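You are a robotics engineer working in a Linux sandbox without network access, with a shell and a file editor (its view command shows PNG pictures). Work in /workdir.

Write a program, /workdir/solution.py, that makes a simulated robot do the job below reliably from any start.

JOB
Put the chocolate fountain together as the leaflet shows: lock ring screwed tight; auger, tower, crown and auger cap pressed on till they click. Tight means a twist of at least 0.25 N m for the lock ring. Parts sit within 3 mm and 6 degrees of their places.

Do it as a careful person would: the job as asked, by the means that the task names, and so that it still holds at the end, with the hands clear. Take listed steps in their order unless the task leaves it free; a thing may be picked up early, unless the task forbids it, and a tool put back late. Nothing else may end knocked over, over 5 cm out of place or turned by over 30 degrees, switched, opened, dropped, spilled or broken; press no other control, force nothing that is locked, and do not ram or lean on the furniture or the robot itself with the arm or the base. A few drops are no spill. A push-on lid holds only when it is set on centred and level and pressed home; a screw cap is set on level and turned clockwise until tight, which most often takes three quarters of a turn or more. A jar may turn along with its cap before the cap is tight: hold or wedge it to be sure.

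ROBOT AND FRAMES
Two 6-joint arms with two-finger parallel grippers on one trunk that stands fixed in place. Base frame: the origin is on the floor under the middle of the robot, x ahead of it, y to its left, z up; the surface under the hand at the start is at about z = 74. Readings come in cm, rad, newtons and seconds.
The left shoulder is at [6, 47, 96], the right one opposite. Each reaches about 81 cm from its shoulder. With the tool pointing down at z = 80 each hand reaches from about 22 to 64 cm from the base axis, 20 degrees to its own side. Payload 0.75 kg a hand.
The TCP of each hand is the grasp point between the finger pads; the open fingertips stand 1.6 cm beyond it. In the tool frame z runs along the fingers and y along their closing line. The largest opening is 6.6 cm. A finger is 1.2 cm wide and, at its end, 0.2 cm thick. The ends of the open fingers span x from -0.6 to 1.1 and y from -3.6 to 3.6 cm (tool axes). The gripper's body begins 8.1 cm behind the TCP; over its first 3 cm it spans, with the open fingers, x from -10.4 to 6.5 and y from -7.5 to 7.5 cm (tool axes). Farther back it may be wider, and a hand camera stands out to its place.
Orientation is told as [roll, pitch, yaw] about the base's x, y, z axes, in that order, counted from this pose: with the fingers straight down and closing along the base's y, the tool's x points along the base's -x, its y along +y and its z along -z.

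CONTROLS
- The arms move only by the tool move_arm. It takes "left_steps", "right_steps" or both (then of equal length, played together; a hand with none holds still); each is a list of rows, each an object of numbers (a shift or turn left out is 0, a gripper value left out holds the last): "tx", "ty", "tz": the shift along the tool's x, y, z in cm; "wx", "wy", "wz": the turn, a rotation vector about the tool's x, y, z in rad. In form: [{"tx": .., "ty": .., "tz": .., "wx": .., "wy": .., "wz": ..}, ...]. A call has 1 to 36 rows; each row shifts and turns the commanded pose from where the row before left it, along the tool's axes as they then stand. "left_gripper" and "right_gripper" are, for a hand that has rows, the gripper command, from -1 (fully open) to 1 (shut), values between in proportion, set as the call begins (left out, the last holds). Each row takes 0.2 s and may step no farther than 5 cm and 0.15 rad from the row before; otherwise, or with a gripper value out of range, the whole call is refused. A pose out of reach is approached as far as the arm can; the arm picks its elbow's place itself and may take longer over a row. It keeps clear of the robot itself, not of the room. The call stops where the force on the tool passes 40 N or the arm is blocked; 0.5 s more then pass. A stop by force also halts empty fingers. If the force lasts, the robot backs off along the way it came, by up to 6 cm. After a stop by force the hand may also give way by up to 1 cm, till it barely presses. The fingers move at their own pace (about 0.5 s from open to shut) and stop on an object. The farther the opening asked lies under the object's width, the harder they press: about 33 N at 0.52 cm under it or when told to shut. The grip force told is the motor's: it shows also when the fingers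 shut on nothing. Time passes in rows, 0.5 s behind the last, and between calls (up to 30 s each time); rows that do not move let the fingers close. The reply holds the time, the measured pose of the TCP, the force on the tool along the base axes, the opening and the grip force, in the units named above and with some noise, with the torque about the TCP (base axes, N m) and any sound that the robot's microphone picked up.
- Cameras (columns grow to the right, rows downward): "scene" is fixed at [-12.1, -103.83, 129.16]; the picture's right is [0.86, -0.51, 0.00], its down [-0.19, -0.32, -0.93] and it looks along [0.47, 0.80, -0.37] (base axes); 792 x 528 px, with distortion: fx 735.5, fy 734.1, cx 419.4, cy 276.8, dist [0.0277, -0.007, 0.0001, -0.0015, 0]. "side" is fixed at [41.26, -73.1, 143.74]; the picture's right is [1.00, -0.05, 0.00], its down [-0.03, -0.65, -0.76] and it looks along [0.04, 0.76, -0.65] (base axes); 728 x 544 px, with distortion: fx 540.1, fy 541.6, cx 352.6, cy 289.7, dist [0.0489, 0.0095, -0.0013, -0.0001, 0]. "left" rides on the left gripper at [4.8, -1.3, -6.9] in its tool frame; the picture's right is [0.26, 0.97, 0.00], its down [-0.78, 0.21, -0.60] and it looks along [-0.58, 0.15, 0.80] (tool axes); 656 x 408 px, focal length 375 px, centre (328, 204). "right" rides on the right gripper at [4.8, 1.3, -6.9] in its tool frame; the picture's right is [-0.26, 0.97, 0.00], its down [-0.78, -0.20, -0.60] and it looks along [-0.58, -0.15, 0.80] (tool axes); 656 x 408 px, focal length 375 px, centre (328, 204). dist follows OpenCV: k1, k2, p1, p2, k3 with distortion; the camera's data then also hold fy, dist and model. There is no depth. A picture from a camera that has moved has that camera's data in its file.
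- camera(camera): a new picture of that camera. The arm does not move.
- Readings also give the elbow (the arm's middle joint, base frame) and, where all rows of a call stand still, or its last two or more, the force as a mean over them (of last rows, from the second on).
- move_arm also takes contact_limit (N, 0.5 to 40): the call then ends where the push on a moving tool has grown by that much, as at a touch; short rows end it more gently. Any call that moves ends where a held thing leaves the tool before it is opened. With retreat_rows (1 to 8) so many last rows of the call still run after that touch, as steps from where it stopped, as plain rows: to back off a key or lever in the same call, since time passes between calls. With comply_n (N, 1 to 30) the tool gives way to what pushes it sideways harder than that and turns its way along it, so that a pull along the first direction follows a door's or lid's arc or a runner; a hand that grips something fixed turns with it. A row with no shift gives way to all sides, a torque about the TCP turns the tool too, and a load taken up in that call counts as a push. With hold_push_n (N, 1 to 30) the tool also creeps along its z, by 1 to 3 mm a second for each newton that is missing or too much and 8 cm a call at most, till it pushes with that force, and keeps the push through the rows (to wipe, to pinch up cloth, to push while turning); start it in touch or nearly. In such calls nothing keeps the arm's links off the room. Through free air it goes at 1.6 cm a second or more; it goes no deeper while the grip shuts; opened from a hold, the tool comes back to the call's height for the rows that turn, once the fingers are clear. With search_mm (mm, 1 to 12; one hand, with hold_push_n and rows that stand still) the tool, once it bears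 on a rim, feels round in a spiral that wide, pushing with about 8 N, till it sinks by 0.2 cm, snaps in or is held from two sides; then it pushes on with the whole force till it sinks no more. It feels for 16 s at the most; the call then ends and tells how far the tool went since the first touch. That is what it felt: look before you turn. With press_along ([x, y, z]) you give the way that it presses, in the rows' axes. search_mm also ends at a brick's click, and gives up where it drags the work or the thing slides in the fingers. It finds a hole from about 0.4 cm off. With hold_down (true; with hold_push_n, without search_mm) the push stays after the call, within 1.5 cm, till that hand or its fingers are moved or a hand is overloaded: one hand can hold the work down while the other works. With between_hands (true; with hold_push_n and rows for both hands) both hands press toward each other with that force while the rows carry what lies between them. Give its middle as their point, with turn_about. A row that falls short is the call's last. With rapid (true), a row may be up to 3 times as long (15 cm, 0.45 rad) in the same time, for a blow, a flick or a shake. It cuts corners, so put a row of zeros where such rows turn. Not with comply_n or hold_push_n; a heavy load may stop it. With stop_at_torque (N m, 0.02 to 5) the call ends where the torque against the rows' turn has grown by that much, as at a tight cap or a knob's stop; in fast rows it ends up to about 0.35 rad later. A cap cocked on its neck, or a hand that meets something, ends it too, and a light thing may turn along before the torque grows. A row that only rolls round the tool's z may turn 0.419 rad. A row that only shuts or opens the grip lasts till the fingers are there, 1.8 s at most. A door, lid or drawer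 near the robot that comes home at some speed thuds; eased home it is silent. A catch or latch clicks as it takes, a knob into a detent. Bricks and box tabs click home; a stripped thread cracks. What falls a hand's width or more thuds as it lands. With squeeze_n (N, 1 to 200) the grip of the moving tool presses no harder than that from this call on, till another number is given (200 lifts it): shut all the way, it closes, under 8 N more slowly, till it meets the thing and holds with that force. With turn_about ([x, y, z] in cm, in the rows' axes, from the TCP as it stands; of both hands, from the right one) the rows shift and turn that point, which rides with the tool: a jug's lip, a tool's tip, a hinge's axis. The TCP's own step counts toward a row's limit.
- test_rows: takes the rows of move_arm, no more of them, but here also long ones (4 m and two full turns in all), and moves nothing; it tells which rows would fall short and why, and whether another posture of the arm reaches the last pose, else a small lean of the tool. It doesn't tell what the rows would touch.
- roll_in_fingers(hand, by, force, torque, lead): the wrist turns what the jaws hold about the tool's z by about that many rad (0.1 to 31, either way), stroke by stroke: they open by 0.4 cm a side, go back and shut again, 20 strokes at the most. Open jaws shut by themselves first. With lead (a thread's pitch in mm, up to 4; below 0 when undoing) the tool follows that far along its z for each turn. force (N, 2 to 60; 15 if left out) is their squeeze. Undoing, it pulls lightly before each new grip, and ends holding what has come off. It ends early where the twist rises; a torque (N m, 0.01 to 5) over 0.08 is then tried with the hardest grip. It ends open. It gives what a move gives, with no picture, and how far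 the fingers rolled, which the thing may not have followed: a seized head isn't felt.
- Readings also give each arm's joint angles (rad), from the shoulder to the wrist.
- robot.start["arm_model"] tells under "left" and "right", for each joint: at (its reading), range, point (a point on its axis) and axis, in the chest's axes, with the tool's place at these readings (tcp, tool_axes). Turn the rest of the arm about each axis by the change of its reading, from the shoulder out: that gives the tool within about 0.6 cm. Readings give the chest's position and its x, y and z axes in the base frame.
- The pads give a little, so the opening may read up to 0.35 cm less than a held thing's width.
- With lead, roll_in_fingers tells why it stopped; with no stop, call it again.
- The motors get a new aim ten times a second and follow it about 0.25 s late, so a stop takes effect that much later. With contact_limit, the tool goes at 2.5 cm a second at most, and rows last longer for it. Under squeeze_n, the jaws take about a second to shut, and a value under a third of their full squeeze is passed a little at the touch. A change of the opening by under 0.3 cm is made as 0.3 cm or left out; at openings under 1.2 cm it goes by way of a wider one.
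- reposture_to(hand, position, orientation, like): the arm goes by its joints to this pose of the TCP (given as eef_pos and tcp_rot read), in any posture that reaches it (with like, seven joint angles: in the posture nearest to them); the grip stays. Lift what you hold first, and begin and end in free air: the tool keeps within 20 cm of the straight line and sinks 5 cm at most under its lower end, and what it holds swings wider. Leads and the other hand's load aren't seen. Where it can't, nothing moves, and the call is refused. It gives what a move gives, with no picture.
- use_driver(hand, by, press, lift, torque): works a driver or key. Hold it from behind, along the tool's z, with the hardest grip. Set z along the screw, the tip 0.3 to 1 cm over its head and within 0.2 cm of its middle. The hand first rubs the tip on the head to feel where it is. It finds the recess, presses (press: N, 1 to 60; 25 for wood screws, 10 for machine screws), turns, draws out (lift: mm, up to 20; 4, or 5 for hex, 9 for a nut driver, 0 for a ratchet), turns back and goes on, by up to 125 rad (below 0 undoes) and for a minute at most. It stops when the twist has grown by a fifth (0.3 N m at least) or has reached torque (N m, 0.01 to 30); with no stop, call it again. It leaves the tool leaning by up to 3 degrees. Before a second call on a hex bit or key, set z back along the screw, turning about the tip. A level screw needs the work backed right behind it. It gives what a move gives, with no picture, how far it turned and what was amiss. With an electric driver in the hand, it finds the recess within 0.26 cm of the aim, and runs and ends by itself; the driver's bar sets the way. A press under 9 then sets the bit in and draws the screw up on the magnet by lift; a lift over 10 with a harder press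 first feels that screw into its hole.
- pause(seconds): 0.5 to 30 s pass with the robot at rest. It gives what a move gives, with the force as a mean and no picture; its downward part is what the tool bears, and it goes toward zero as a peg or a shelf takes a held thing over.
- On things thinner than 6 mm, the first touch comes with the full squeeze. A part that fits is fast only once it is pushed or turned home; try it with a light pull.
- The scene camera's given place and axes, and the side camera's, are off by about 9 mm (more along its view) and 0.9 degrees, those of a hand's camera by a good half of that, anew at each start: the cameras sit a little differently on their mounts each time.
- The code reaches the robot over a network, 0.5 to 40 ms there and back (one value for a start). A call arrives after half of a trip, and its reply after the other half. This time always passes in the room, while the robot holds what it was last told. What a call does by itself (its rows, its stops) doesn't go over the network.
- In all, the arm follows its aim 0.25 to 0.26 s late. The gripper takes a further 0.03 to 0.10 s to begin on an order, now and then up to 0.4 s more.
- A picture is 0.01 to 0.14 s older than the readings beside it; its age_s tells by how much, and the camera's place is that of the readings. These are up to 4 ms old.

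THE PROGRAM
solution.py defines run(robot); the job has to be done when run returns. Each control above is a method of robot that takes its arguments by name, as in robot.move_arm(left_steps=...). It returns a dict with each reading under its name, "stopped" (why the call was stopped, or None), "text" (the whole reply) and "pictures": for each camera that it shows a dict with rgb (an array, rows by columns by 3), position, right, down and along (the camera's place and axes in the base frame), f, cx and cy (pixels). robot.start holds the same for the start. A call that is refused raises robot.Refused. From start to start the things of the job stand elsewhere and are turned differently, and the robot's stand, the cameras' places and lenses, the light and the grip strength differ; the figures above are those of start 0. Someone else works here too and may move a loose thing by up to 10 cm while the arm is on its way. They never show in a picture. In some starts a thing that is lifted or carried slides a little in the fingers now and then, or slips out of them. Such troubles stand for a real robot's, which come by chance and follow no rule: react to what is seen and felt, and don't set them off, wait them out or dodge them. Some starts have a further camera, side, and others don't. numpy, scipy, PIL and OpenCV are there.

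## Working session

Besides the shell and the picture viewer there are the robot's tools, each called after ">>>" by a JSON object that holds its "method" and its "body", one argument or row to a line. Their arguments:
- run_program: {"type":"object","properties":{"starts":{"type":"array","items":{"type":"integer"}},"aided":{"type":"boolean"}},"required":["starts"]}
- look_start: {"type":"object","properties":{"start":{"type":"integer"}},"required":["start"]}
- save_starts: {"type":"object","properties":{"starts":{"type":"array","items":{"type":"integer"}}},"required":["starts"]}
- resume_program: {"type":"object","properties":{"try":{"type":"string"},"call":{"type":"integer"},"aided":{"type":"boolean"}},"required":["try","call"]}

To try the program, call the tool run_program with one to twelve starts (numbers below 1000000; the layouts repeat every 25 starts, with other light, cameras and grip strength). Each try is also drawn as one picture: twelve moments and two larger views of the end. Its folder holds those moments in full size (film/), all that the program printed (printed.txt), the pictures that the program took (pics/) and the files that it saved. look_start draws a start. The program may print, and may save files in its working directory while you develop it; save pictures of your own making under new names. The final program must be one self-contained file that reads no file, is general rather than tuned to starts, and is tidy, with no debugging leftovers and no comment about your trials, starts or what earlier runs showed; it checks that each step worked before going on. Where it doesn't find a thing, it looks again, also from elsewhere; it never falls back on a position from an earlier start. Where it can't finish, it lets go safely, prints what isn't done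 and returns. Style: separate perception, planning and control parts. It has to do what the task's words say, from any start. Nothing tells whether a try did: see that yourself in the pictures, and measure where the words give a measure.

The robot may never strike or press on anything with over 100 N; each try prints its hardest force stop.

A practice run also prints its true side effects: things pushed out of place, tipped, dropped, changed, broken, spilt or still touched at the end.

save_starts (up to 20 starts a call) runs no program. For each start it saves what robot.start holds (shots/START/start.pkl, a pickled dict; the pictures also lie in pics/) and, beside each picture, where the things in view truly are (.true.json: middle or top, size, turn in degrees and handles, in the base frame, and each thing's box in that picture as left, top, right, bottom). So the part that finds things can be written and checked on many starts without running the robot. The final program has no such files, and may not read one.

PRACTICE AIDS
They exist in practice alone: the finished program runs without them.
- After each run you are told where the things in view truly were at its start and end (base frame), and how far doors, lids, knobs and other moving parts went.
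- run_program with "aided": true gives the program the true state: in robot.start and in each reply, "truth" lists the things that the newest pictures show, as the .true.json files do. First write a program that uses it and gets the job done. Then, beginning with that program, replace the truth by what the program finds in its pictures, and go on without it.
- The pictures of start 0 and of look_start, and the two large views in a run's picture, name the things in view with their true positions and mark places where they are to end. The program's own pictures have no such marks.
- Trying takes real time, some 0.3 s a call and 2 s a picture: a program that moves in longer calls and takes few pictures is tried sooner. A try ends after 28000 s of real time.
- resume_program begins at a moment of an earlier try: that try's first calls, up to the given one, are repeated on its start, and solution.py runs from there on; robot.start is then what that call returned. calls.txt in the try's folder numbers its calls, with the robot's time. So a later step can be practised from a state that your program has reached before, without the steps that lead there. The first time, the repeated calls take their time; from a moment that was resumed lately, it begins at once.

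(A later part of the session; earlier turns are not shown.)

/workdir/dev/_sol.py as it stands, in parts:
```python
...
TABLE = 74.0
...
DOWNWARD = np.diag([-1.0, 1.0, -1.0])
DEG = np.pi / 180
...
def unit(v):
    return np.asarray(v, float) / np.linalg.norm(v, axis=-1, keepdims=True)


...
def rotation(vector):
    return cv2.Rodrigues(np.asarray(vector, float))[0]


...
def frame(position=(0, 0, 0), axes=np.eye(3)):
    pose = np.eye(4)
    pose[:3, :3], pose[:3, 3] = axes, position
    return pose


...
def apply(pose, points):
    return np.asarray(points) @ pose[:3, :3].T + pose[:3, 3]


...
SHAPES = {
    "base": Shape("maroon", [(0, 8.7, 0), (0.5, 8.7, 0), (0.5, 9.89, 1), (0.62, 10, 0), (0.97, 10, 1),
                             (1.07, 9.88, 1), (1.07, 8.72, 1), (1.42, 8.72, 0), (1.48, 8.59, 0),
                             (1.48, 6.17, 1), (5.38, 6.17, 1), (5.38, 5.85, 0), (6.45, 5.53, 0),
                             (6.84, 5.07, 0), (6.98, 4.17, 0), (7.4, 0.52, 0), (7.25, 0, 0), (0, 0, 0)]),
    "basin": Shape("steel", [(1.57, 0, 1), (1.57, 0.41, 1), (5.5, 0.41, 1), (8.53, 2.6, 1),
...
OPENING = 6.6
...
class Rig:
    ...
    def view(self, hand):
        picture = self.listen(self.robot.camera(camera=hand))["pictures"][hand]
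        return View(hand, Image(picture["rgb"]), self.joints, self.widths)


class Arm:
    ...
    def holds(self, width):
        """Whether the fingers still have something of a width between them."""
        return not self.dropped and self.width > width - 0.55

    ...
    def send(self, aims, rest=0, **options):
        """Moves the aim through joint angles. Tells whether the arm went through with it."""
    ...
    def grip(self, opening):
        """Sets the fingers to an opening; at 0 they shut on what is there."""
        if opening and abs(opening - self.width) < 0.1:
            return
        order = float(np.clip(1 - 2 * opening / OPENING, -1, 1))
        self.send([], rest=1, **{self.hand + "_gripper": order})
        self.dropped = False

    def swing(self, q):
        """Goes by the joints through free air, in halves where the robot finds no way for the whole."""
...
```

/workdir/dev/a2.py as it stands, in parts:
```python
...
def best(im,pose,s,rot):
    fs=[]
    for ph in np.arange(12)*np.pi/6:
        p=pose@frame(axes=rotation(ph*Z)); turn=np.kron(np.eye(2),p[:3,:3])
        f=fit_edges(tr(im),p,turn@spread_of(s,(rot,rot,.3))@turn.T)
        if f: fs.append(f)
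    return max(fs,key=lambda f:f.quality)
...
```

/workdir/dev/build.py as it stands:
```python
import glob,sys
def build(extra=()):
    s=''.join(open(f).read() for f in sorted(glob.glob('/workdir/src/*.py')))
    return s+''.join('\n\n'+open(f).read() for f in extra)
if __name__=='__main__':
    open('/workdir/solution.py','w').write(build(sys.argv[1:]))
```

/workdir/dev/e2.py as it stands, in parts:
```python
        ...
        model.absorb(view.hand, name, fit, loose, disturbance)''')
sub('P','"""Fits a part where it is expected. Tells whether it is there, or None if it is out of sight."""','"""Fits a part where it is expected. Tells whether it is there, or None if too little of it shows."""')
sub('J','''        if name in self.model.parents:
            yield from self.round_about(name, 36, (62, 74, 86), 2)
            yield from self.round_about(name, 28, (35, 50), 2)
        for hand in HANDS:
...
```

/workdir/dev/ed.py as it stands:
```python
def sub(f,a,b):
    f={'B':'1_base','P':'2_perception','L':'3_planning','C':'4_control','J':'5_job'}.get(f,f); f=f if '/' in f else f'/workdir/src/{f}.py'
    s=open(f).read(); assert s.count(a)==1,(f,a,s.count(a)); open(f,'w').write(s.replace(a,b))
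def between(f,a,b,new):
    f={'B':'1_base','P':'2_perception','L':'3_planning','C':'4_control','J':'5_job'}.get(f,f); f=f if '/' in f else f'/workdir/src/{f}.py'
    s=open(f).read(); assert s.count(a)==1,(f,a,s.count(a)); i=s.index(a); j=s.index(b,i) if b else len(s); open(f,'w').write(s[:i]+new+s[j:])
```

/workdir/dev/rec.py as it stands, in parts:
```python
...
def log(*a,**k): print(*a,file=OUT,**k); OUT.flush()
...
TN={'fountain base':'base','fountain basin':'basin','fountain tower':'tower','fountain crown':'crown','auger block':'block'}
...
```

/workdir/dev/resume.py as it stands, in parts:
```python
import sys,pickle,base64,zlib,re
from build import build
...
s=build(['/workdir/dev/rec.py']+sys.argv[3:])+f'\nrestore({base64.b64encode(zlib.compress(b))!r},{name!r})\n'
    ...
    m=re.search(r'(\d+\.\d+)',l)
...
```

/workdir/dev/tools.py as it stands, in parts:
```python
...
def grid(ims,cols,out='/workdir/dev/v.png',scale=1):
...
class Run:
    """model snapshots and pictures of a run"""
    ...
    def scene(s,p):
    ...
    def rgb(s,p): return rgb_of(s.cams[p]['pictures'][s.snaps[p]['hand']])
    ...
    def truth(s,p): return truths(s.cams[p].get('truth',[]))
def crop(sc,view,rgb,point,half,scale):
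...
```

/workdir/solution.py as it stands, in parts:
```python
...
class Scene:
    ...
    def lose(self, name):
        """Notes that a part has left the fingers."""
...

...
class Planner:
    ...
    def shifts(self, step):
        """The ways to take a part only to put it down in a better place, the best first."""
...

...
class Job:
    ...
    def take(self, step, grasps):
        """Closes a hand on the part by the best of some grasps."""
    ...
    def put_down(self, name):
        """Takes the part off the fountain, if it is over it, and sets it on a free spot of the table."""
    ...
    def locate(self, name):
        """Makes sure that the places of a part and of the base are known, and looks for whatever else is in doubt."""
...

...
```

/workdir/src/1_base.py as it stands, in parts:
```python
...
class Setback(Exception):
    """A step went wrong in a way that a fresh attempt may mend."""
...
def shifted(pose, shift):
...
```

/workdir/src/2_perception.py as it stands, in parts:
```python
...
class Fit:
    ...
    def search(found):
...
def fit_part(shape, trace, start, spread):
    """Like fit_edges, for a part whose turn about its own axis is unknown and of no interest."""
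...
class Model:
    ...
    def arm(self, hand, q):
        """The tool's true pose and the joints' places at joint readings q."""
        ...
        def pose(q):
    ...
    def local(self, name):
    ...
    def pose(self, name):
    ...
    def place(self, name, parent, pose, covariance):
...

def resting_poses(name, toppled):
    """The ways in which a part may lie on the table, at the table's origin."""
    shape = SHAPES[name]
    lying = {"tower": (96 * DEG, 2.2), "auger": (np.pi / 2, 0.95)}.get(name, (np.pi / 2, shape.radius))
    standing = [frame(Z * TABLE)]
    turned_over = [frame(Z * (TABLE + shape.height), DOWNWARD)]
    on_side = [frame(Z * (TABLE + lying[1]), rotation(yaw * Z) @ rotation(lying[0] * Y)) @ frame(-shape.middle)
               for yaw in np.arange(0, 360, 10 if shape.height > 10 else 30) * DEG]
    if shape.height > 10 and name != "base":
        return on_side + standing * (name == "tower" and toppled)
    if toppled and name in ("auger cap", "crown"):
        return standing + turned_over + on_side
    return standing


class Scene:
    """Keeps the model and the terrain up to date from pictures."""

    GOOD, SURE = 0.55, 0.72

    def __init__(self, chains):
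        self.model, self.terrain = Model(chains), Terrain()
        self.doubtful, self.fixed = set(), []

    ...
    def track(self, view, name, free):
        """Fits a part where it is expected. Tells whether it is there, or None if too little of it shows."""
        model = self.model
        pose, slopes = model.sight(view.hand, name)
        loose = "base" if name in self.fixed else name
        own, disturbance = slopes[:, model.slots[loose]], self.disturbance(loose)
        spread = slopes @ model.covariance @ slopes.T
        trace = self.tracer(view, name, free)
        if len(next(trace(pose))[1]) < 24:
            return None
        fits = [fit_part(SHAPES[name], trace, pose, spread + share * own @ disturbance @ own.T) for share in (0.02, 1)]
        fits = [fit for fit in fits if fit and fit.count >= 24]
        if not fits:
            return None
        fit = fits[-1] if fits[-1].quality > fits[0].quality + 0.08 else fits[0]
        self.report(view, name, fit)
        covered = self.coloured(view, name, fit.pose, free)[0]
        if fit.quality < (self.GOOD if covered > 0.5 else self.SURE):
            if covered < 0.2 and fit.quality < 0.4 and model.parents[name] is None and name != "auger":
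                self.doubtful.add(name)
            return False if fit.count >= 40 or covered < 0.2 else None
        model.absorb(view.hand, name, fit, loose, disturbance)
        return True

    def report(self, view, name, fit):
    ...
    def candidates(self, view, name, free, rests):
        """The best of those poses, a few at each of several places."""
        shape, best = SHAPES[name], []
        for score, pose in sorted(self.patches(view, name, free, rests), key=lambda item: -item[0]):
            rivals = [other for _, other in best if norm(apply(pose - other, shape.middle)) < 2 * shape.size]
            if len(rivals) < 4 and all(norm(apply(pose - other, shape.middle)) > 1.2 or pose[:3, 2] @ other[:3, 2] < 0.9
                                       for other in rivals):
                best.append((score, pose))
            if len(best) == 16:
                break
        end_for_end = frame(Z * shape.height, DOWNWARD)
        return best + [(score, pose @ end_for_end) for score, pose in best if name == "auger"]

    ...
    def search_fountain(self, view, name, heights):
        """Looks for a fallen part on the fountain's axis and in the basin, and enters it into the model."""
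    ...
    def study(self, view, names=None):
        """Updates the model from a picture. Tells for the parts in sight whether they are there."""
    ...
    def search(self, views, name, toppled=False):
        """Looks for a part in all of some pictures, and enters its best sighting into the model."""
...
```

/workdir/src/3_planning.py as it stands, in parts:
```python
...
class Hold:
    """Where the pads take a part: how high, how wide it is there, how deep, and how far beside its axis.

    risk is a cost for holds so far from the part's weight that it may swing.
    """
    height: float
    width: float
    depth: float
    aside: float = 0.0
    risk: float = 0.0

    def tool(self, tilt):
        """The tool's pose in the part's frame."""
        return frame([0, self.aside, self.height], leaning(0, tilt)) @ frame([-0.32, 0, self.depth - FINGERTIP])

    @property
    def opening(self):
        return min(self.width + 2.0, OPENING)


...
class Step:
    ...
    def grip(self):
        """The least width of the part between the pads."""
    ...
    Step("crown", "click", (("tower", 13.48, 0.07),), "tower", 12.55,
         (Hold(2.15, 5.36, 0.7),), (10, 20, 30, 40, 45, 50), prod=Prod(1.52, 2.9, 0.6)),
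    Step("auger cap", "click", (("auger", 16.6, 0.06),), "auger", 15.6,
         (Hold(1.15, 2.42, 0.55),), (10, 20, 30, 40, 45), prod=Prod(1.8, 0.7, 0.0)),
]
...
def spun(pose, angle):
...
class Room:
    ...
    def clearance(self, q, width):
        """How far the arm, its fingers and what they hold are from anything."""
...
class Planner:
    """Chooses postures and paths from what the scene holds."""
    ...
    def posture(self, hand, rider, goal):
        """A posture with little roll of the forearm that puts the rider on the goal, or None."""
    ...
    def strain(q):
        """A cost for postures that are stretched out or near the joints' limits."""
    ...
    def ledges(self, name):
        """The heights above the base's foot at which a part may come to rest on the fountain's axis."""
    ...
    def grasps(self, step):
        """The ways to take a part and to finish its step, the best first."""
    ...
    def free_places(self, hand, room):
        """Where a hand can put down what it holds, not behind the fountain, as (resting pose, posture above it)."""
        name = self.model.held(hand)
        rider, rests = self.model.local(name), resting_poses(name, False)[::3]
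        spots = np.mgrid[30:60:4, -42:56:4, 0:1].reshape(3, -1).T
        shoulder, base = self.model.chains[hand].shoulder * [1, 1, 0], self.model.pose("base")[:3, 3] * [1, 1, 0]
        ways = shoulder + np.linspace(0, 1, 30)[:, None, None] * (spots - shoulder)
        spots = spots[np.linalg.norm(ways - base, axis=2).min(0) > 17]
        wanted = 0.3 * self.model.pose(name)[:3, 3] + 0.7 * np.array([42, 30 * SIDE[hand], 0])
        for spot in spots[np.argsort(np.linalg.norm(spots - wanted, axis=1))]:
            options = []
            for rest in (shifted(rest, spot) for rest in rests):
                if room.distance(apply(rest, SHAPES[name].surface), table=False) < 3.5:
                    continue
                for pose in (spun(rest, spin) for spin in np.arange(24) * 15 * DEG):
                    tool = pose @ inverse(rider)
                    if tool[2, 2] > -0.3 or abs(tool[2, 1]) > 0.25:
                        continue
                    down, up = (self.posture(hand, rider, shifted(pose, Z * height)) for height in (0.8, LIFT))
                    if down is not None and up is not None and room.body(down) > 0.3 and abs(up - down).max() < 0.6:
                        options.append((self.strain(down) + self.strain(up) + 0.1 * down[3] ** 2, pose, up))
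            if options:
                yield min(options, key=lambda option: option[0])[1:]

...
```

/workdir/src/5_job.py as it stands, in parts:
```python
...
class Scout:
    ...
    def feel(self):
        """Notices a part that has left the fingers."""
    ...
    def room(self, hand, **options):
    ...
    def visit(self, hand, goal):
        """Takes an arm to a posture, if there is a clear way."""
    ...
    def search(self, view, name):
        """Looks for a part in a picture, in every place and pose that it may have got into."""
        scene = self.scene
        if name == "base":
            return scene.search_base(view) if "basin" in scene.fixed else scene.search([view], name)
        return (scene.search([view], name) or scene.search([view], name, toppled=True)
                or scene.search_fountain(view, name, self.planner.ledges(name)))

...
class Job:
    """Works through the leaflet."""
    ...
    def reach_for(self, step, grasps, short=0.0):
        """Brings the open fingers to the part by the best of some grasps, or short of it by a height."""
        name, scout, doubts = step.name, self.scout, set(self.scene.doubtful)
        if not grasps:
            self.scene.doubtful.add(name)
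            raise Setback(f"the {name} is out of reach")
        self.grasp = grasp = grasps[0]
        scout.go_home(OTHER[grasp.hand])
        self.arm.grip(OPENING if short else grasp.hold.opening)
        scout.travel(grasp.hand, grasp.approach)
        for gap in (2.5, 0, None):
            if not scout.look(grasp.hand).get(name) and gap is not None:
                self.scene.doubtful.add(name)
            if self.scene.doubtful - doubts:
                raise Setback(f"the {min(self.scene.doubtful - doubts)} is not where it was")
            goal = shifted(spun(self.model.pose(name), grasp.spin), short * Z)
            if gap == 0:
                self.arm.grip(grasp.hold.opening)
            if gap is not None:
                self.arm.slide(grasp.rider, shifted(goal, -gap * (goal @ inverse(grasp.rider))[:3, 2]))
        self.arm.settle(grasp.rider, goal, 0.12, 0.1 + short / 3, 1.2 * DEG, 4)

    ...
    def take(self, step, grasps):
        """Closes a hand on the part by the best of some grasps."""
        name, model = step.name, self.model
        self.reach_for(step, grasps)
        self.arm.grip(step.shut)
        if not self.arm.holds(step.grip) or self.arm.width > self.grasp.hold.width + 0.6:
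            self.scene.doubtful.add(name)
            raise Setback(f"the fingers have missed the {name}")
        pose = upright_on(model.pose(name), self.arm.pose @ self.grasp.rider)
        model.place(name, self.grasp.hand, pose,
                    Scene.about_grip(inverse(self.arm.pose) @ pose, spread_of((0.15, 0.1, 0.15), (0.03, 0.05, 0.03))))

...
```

```bash
cd /workdir/dev; cp -r ../src ../src_v5; cat > e3.py <<'E'
from ed import *
between('P','def resting_poses(name, toppled):','class Scene:','''def resting_poses(name, toppled):
    """The ways in which a part may lie on the table, at the table's origin: as laid out, or after a fall."""
    shape = SHAPES[name]
    standing, turned_over = [frame(Z * TABLE)], [frame(Z * (TABLE + shape.height), DOWNWARD)]
    on_side = [frame(Z * (TABLE + height), rotation(yaw * Z) @ rotation(lean * DEG * Y)) @ frame(-shape.middle)
               for lean, height in ON_SIDE.get(name, ()) for yaw in np.arange(0, 360, 10 if shape.height > 10 else 30) * DEG]
    if name in ("tower", "auger"):
        return on_side + standing * (name == "tower" and toppled)
    return standing + (on_side + turned_over * (name == "crown")) * toppled


''')
sub('P','''def resting_poses(name, toppled):''','''# How the parts that can do so lie on their sides: the lean of the axis in degrees, and the height of the middle.
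ON_SIDE = {"tower": [(96, 2.2)], "auger": [(90, 0.95)], "crown": [(63, 2.2), (90, 2.68)], "auger cap": [(90, 1.21)]}


def resting_poses(name, toppled):''')
sub('L','(Hold(2.15, 5.36, 0.7),)','(Hold(2.15, 5.36, 0.7), Hold(1.9, 5.36, 0.4, risk=4))')
sub('L','(Hold(1.15, 2.42, 0.55),)','(Hold(1.15, 2.42, 0.55), Hold(0.8, 2.42, 0.5, risk=4))')
sub('L','risk is a cost for holds so far from the part\'s weight that it may swing.','risk is a cost for holds in which the part may swing or slip.')
sub('L','rider, rests = self.model.local(name), resting_poses(name, False)[::3]','''rider = self.model.local(name)
        rests = resting_poses(name, False)[::3] if SHAPES[name].height > 10 else resting_poses(name, True)''')
sub('L','''                        options.append((self.strain(down) + self.strain(up) + 0.1 * down[3] ** 2, pose, up))''',
'''                        awkward = pose[:3, 2] @ (unit(spot - shoulder) - 5 * Z)
                        options.append((self.strain(down) + self.strain(up) + 0.1 * down[3] ** 2 + awkward, pose, up))''')
sub('L','''"""Where a hand can put down what it holds, not behind the fountain, as (resting pose, posture above it)."""''',
'''"""Where a hand can put down what it holds, as (resting pose, posture above it).

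        No place is behind the fountain. The part is set as upright as the grip allows, else with its top to the arm.
        """''')
sub('J','''        return (scene.search([view], name) or scene.search([view], name, toppled=True)
                or scene.search_fountain(view, name, self.planner.ledges(name)))''','''        return (name == "auger" and scene.search([view], name) or scene.search([view], name, toppled=True)
                or scene.search_fountain(view, name, self.planner.ledges(name)))''')
sub('C','''        """Sets the fingers to an opening; at 0 they shut on what is there."""
        if opening and abs(opening - self.width) < 0.1:
            return
        order = float(np.clip(1 - 2 * opening / OPENING, -1, 1))
        self.send([], rest=1, **{self.hand + "_gripper": order})
        self.dropped = False
''','''        """Sets the fingers to an opening; at 0 they shut on what is there. Tells whether they were not stopped."""
        done = (opening and abs(opening - self.width) < 0.1
                or self.send([], rest=1, **{self.hand + "_gripper": float(np.clip(1 - 2 * opening / OPENING, -1, 1))}))
        self.dropped = False
        return done
''')
sub('J','''        self.arm.grip(step.shut)
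        if not self.arm.holds(step.grip) or''','''        if not self.arm.grip(step.shut) or not self.arm.holds(step.grip) or''')
E
python e3.py; cat > drop.py <<'E'
# dev only: lets a part fall, turned by an angle
import os
def dropper(name,angle,height,spot=None):
    f=Job.lift; done=[]
    def lift(s,n):
        f(s,n)
        if n!=name or done: return
        done.append(1); m=s.model; h=s.grasp.hand; rider=m.local(n); room=s.scout.room(h); best=[]
        p=np.r_[spot if spot is not None else m.pose(n)[:2,3],TABLE+height]
        for yaw in range(0,360,15):
            for spin in range(0,360,15):
                q=s.planner.posture(h,rider,spun(frame(p,rotation(yaw*DEG*Z)@rotation(angle*DEG*Y)),spin*DEG))
                if q is not None and room.clearance(q,s.arm.width)>1: best.append((s.planner.strain(q)+.1*q[3]**2+5*m.arm(h,q)[0][2,1]**2,q))
        log('** DROP options',len(best))
        for _,q in sorted(best,key=lambda b:b[0])[:10]:
            if s.scout.visit(h,q): break
        s.arm.grip(OPENING); s.arm.send([],rest=5); s.arm.dropped=True; s.rig.view(h)
        log('** DROPPED',[ (t['centre'],t['tilt'],t['yaw']) for t in NOW.get('truth',[]) if TN.get(t['name'],t['name'])==n])
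        s.scout.feel()
    Job.lift=lift
E
cat > res.sh <<'E'
#!/bin/bash
# res.sh RUN step 'python line'
cat /workdir/dev/drop.py > /tmp/hook.py; echo "$3" >> /tmp/hook.py; cd /workdir/dev; python resume.py "$1" "$2" /tmp/hook.py
E
chmod +x res.sh; ./res.sh 028_start29 crown 'dropper("crown",170,16,(46,-30)); dropper("auger cap",170,15,(50,32))'
```

```text
551.1 
510 551.1 s move_arm
511 551.1 s camera
512 551.5 s camera
```

>>> {"method": "resume_program", "body": {
  "try": "028_start29",
  "call": 512,
  "aided": true
}}

```text
start 29: the program ran to its end; ended at 710 s after 163 calls; force stops 0; side effects: none; picture: runs/029_start29/film.png
truly, at the start (base frame, cm): fountain base middle [38.0, 5.5, 79.0], turned -49.0 degrees; fountain basin middle [36.9, 29.4, 76.0], turned 87.0 degrees; sealing ring middle [69.3, 25.7, 74.4], turned 39.0 degrees; large tier middle [36.4, -14.0, 75.8], turned 89.0 degrees; medium tier middle [59.8, -7.2, 75.5], turned 95.0 degrees; small tier middle [48.5, -27.4, 75.3], turned 11.0 degrees; lock ring middle [63.0, 7.7, 74.7], turned 53.0 degrees; auger middle [55.4, 42.5, 82.8], turned 70.0 degrees; fountain tower middle [62.1, -32.7, 76.2], turned -73.0 degrees; fountain crown middle [35.0, -26.7, 75.3], turned 60.0 degrees; auger cap middle [52.9, 24.4, 74.9], turned 31.0 degrees; basket slat middle [43.5, -45.7, 76.4], turned 0.0 degrees; basket slat middle [43.5, -48.9, 76.4], turned 0.0 degrees; auger block middle [55.4, 42.5, 74.9], turned -110.0 degrees
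truly, at the end (base frame, cm): fountain base middle [38.0, 5.5, 79.0], turned -52.0 degrees; fountain basin middle [37.9, 5.5, 82.2], turned 53.0 degrees; sealing ring middle [38.0, 5.5, 81.0], turned -7.0 degrees; large tier middle [38.0, 5.5, 86.5], turned -3.0 degrees; medium tier middle [38.1, 5.5, 90.2], turned 123.0 degrees; small tier middle [38.0, 5.5, 93.7], turned 35.0 degrees; lock ring middle [38.0, 5.5, 82.1], turned 21.0 degrees; auger middle [38.0, 5.5, 90.9], turned 29.0 degrees; fountain tower middle [38.0, 5.5, 89.6], turned -127.0 degrees; fountain crown middle [38.0, 5.5, 96.7], turned 73.0 degrees; auger cap middle [38.0, 5.5, 99.1], turned 9.0 degrees; basket slat middle [43.5, -45.7, 76.4], turned 0.0 degrees; basket slat middle [43.5, -48.9, 76.4], turned 0.0 degrees; basket slat middle [43.5, -52.1, 76.4], turned 0.0 degrees; slat block middle [43.5, -50.5, 74.9], turned -90.0 degrees; basket slat middle [43.5, -55.3, 76.4], turned 0.0 degrees
crown: the crown has slipped out of the fingers
auger cap: the auger cap has slipped out of the fingers
The fountain is put together.
```

```bash
cd /workdir/dev; grep -E "^\*\*|took|spotted" ../runs/029_start29/log.txt | cut -c1-150
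```

```text
    took right tilt 30 cost 0.0
** DROP options 0
** SAID crown: the crown has slipped out of the fingers
crown spotted 0.81:0.81/152   #20 t=573.6 repo r0 (30.21 -31.04 92.83) F(5 4 -1) T0.01 w 6.59 0.0
    took right tilt 40 cost 1.0
    took left tilt 12 cost 0.1
** FIXED crown (0.00 0.01 0.05 -0.14 -0.30 0.00)  TRUE(0.0 0.0 21.4) tilt 0 yaw 73.0 baseyaw -52.0 t 626.8
    took left tilt 10 cost 0.0
** DROP options 0
** SAID auger cap: the auger cap has slipped out of the fingers
auger cap spotted 0.92:1.00/31   #96 t=648.5 repo l0 (44.80 28.27 92.34) F(8 -3 -0) T-0.09 w 6.59 0.0
    took left tilt 20 cost 1.0
    took left tilt 12 cost 0.1
** FIXED auger cap (0.03 0.01 0.03 -0.43 0.17 0.00)  TRUE(0.0 0.0 24.2) tilt 0 yaw 9.0 baseyaw -52.0 t 707.5
** SAID The fountain is put together.
```

```bash
cd /workdir/dev; python - <<'E'
from ed import *
D='/workdir/dev/drop.py'
sub(D,"        for yaw in range(0,360,15):\n","        for a,yaw in itertools.product(range(angle,0,-10),range(0,360,15)):\n            if best and yaw==0: break\n")
sub(D,"rotation(angle*DEG*Y)","rotation(a*DEG*Y)")
sub(D,"log('** DROP options',len(best))","log('** DROP options',len(best),a+10)")
sub(D,"log('** DROPPED'","log('\\n** DROPPED'")
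sub(D,"    Job.lift=lift","""    Job.lift=lift
    g=Planner.blame
    Planner.blame=lambda s,gr: g(s,gr)+(0 if done else 3*abs(gr.tilt-.8))""")
E
./res.sh 028_start29 crown 'dropper("crown",170,16,(46,-30)); dropper("auger cap",170,15,(52,36))'
```

```text
551.1 
510 551.1 s move_arm
511 551.1 s camera
512 551.5 s camera
```

>>> {"method": "resume_program", "body": {
  "try": "028_start29",
  "call": 512,
  "aided": true
}}

```text
start 29: the program ran to its end; ended at 1915 s after 1298 calls; force stops 0; side effects: none; picture: runs/030_start29/film.png
truly, at the start (base frame, cm): fountain base middle [38.0, 5.5, 79.0], turned -49.0 degrees; fountain basin middle [36.9, 29.4, 76.0], turned 87.0 degrees; sealing ring middle [69.3, 25.7, 74.4], turned 39.0 degrees; large tier middle [36.4, -14.0, 75.8], turned 89.0 degrees; medium tier middle [59.8, -7.2, 75.5], turned 95.0 degrees; small tier middle [48.5, -27.4, 75.3], turned 11.0 degrees; lock ring middle [63.0, 7.7, 74.7], turned 53.0 degrees; auger middle [55.4, 42.5, 82.8], turned 70.0 degrees; fountain tower middle [62.1, -32.7, 76.2], turned -73.0 degrees; fountain crown middle [35.0, -26.7, 75.3], turned 60.0 degrees; auger cap middle [52.9, 24.4, 74.9], turned 31.0 degrees; basket slat middle [43.5, -45.7, 76.4], turned 0.0 degrees; basket slat middle [43.5, -48.9, 76.4], turned 0.0 degrees; auger block middle [55.4, 42.5, 74.9], turned -110.0 degrees
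truly, at the end (base frame, cm): fountain base middle [38.1, 5.4, 79.0], turned -52.0 degrees; fountain basin middle [38.0, 5.4, 82.2], turned 54.0 degrees; large tier middle [38.0, 5.4, 86.5], turned -3.0 degrees; medium tier middle [38.0, 5.4, 90.2], turned 123.0 degrees; small tier middle [38.0, 5.5, 93.7], turned 30.0 degrees; lock ring middle [38.1, 5.4, 82.1], turned 22.0 degrees; auger middle [38.1, 5.4, 90.9], turned 29.0 degrees; fountain tower middle [38.1, 5.4, 89.6], turned -127.0 degrees; fountain crown middle [38.1, 5.4, 96.7], turned 138.0 degrees; auger cap middle [42.1, 22.1, 74.9], turned 166.0 degrees; basket slat middle [43.5, -45.7, 76.4], turned 0.0 degrees; basket slat middle [43.5, -48.9, 76.4], turned 0.0 degrees; basket slat middle [43.5, -52.1, 76.4], turned 0.0 degrees; slat block middle [43.5, -50.5, 74.9], turned -90.0 degrees; basket slat middle [43.5, -55.3, 76.4], turned 0.0 degrees; auger block middle [55.2, 42.6, 74.9], turned -110.0 degrees
crown: the crown has slipped out of the fingers
auger cap: the auger cap has slipped out of the fingers
auger cap: the auger cap does not go on
auger cap: the auger cap does not go on
auger cap: the auger cap does not go on
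auger cap: the auger cap does not go on
auger cap: the auger cap does not go on
auger cap: the auger cap does not go on
auger cap: the auger cap does not go on
Not put on: auger cap
```

```bash
cd /workdir/dev; grep -E "^\*\*|took|spotted" ../runs/030_start29/log.txt | cut -c1-150
```

```text
    took right tilt 45 cost 0.3
** DROP options 24 140
** DROPPED [([41.7, -21.8, 76.1], 33, 107.0)]
** SAID crown: the crown has slipped out of the fingers
crown spotted 0.59:0.89/104   #22 t=579.7 repo r0 (34.08 -25.92 92.93) F(6 4 0) T-0.07 w 6.58 0.0
    took right tilt 40 cost 1.3
    took right tilt 28 cost 1.7
** FIXED crown (0.03 0.01 0.04 0.08 -0.16 -0.00)  TRUE(0.0 0.0 21.4) tilt 0 yaw 138.0 baseyaw -52.0 t 633.2
    took left tilt 45 cost 0.3
** DROP options 29 140
** DROPPED [([35.4, 34.5, 75.2], 90, 29.0)]
** SAID auger cap: the auger cap has slipped out of the fingers
auger cap spotted 0.33:0.77/26   #109 t=670.9 repo l0 (26.78 38.13 92.42) F(4 -2 0) T0.06 w 6.59 0.0
    took left tilt 45 cost 6.4
** SAID auger cap: the auger cap does not go on
    took left tilt 40 cost 2.0
** SAID auger cap: the auger cap does not go on
    took left tilt 30 cost 3.0
** SAID auger cap: the auger cap does not go on
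    took left tilt 40 cost 4.0
** SAID auger cap: the auger cap does not go on
    took left tilt 10 cost 4.0
** SAID auger cap: the auger cap does not go on
    took left tilt 30 cost 5.0
** SAID auger cap: the auger cap does not go on
    took left tilt 20 cost 5.0
** SAID auger cap: the auger cap does not go on
** SAID Not put on: auger cap
```

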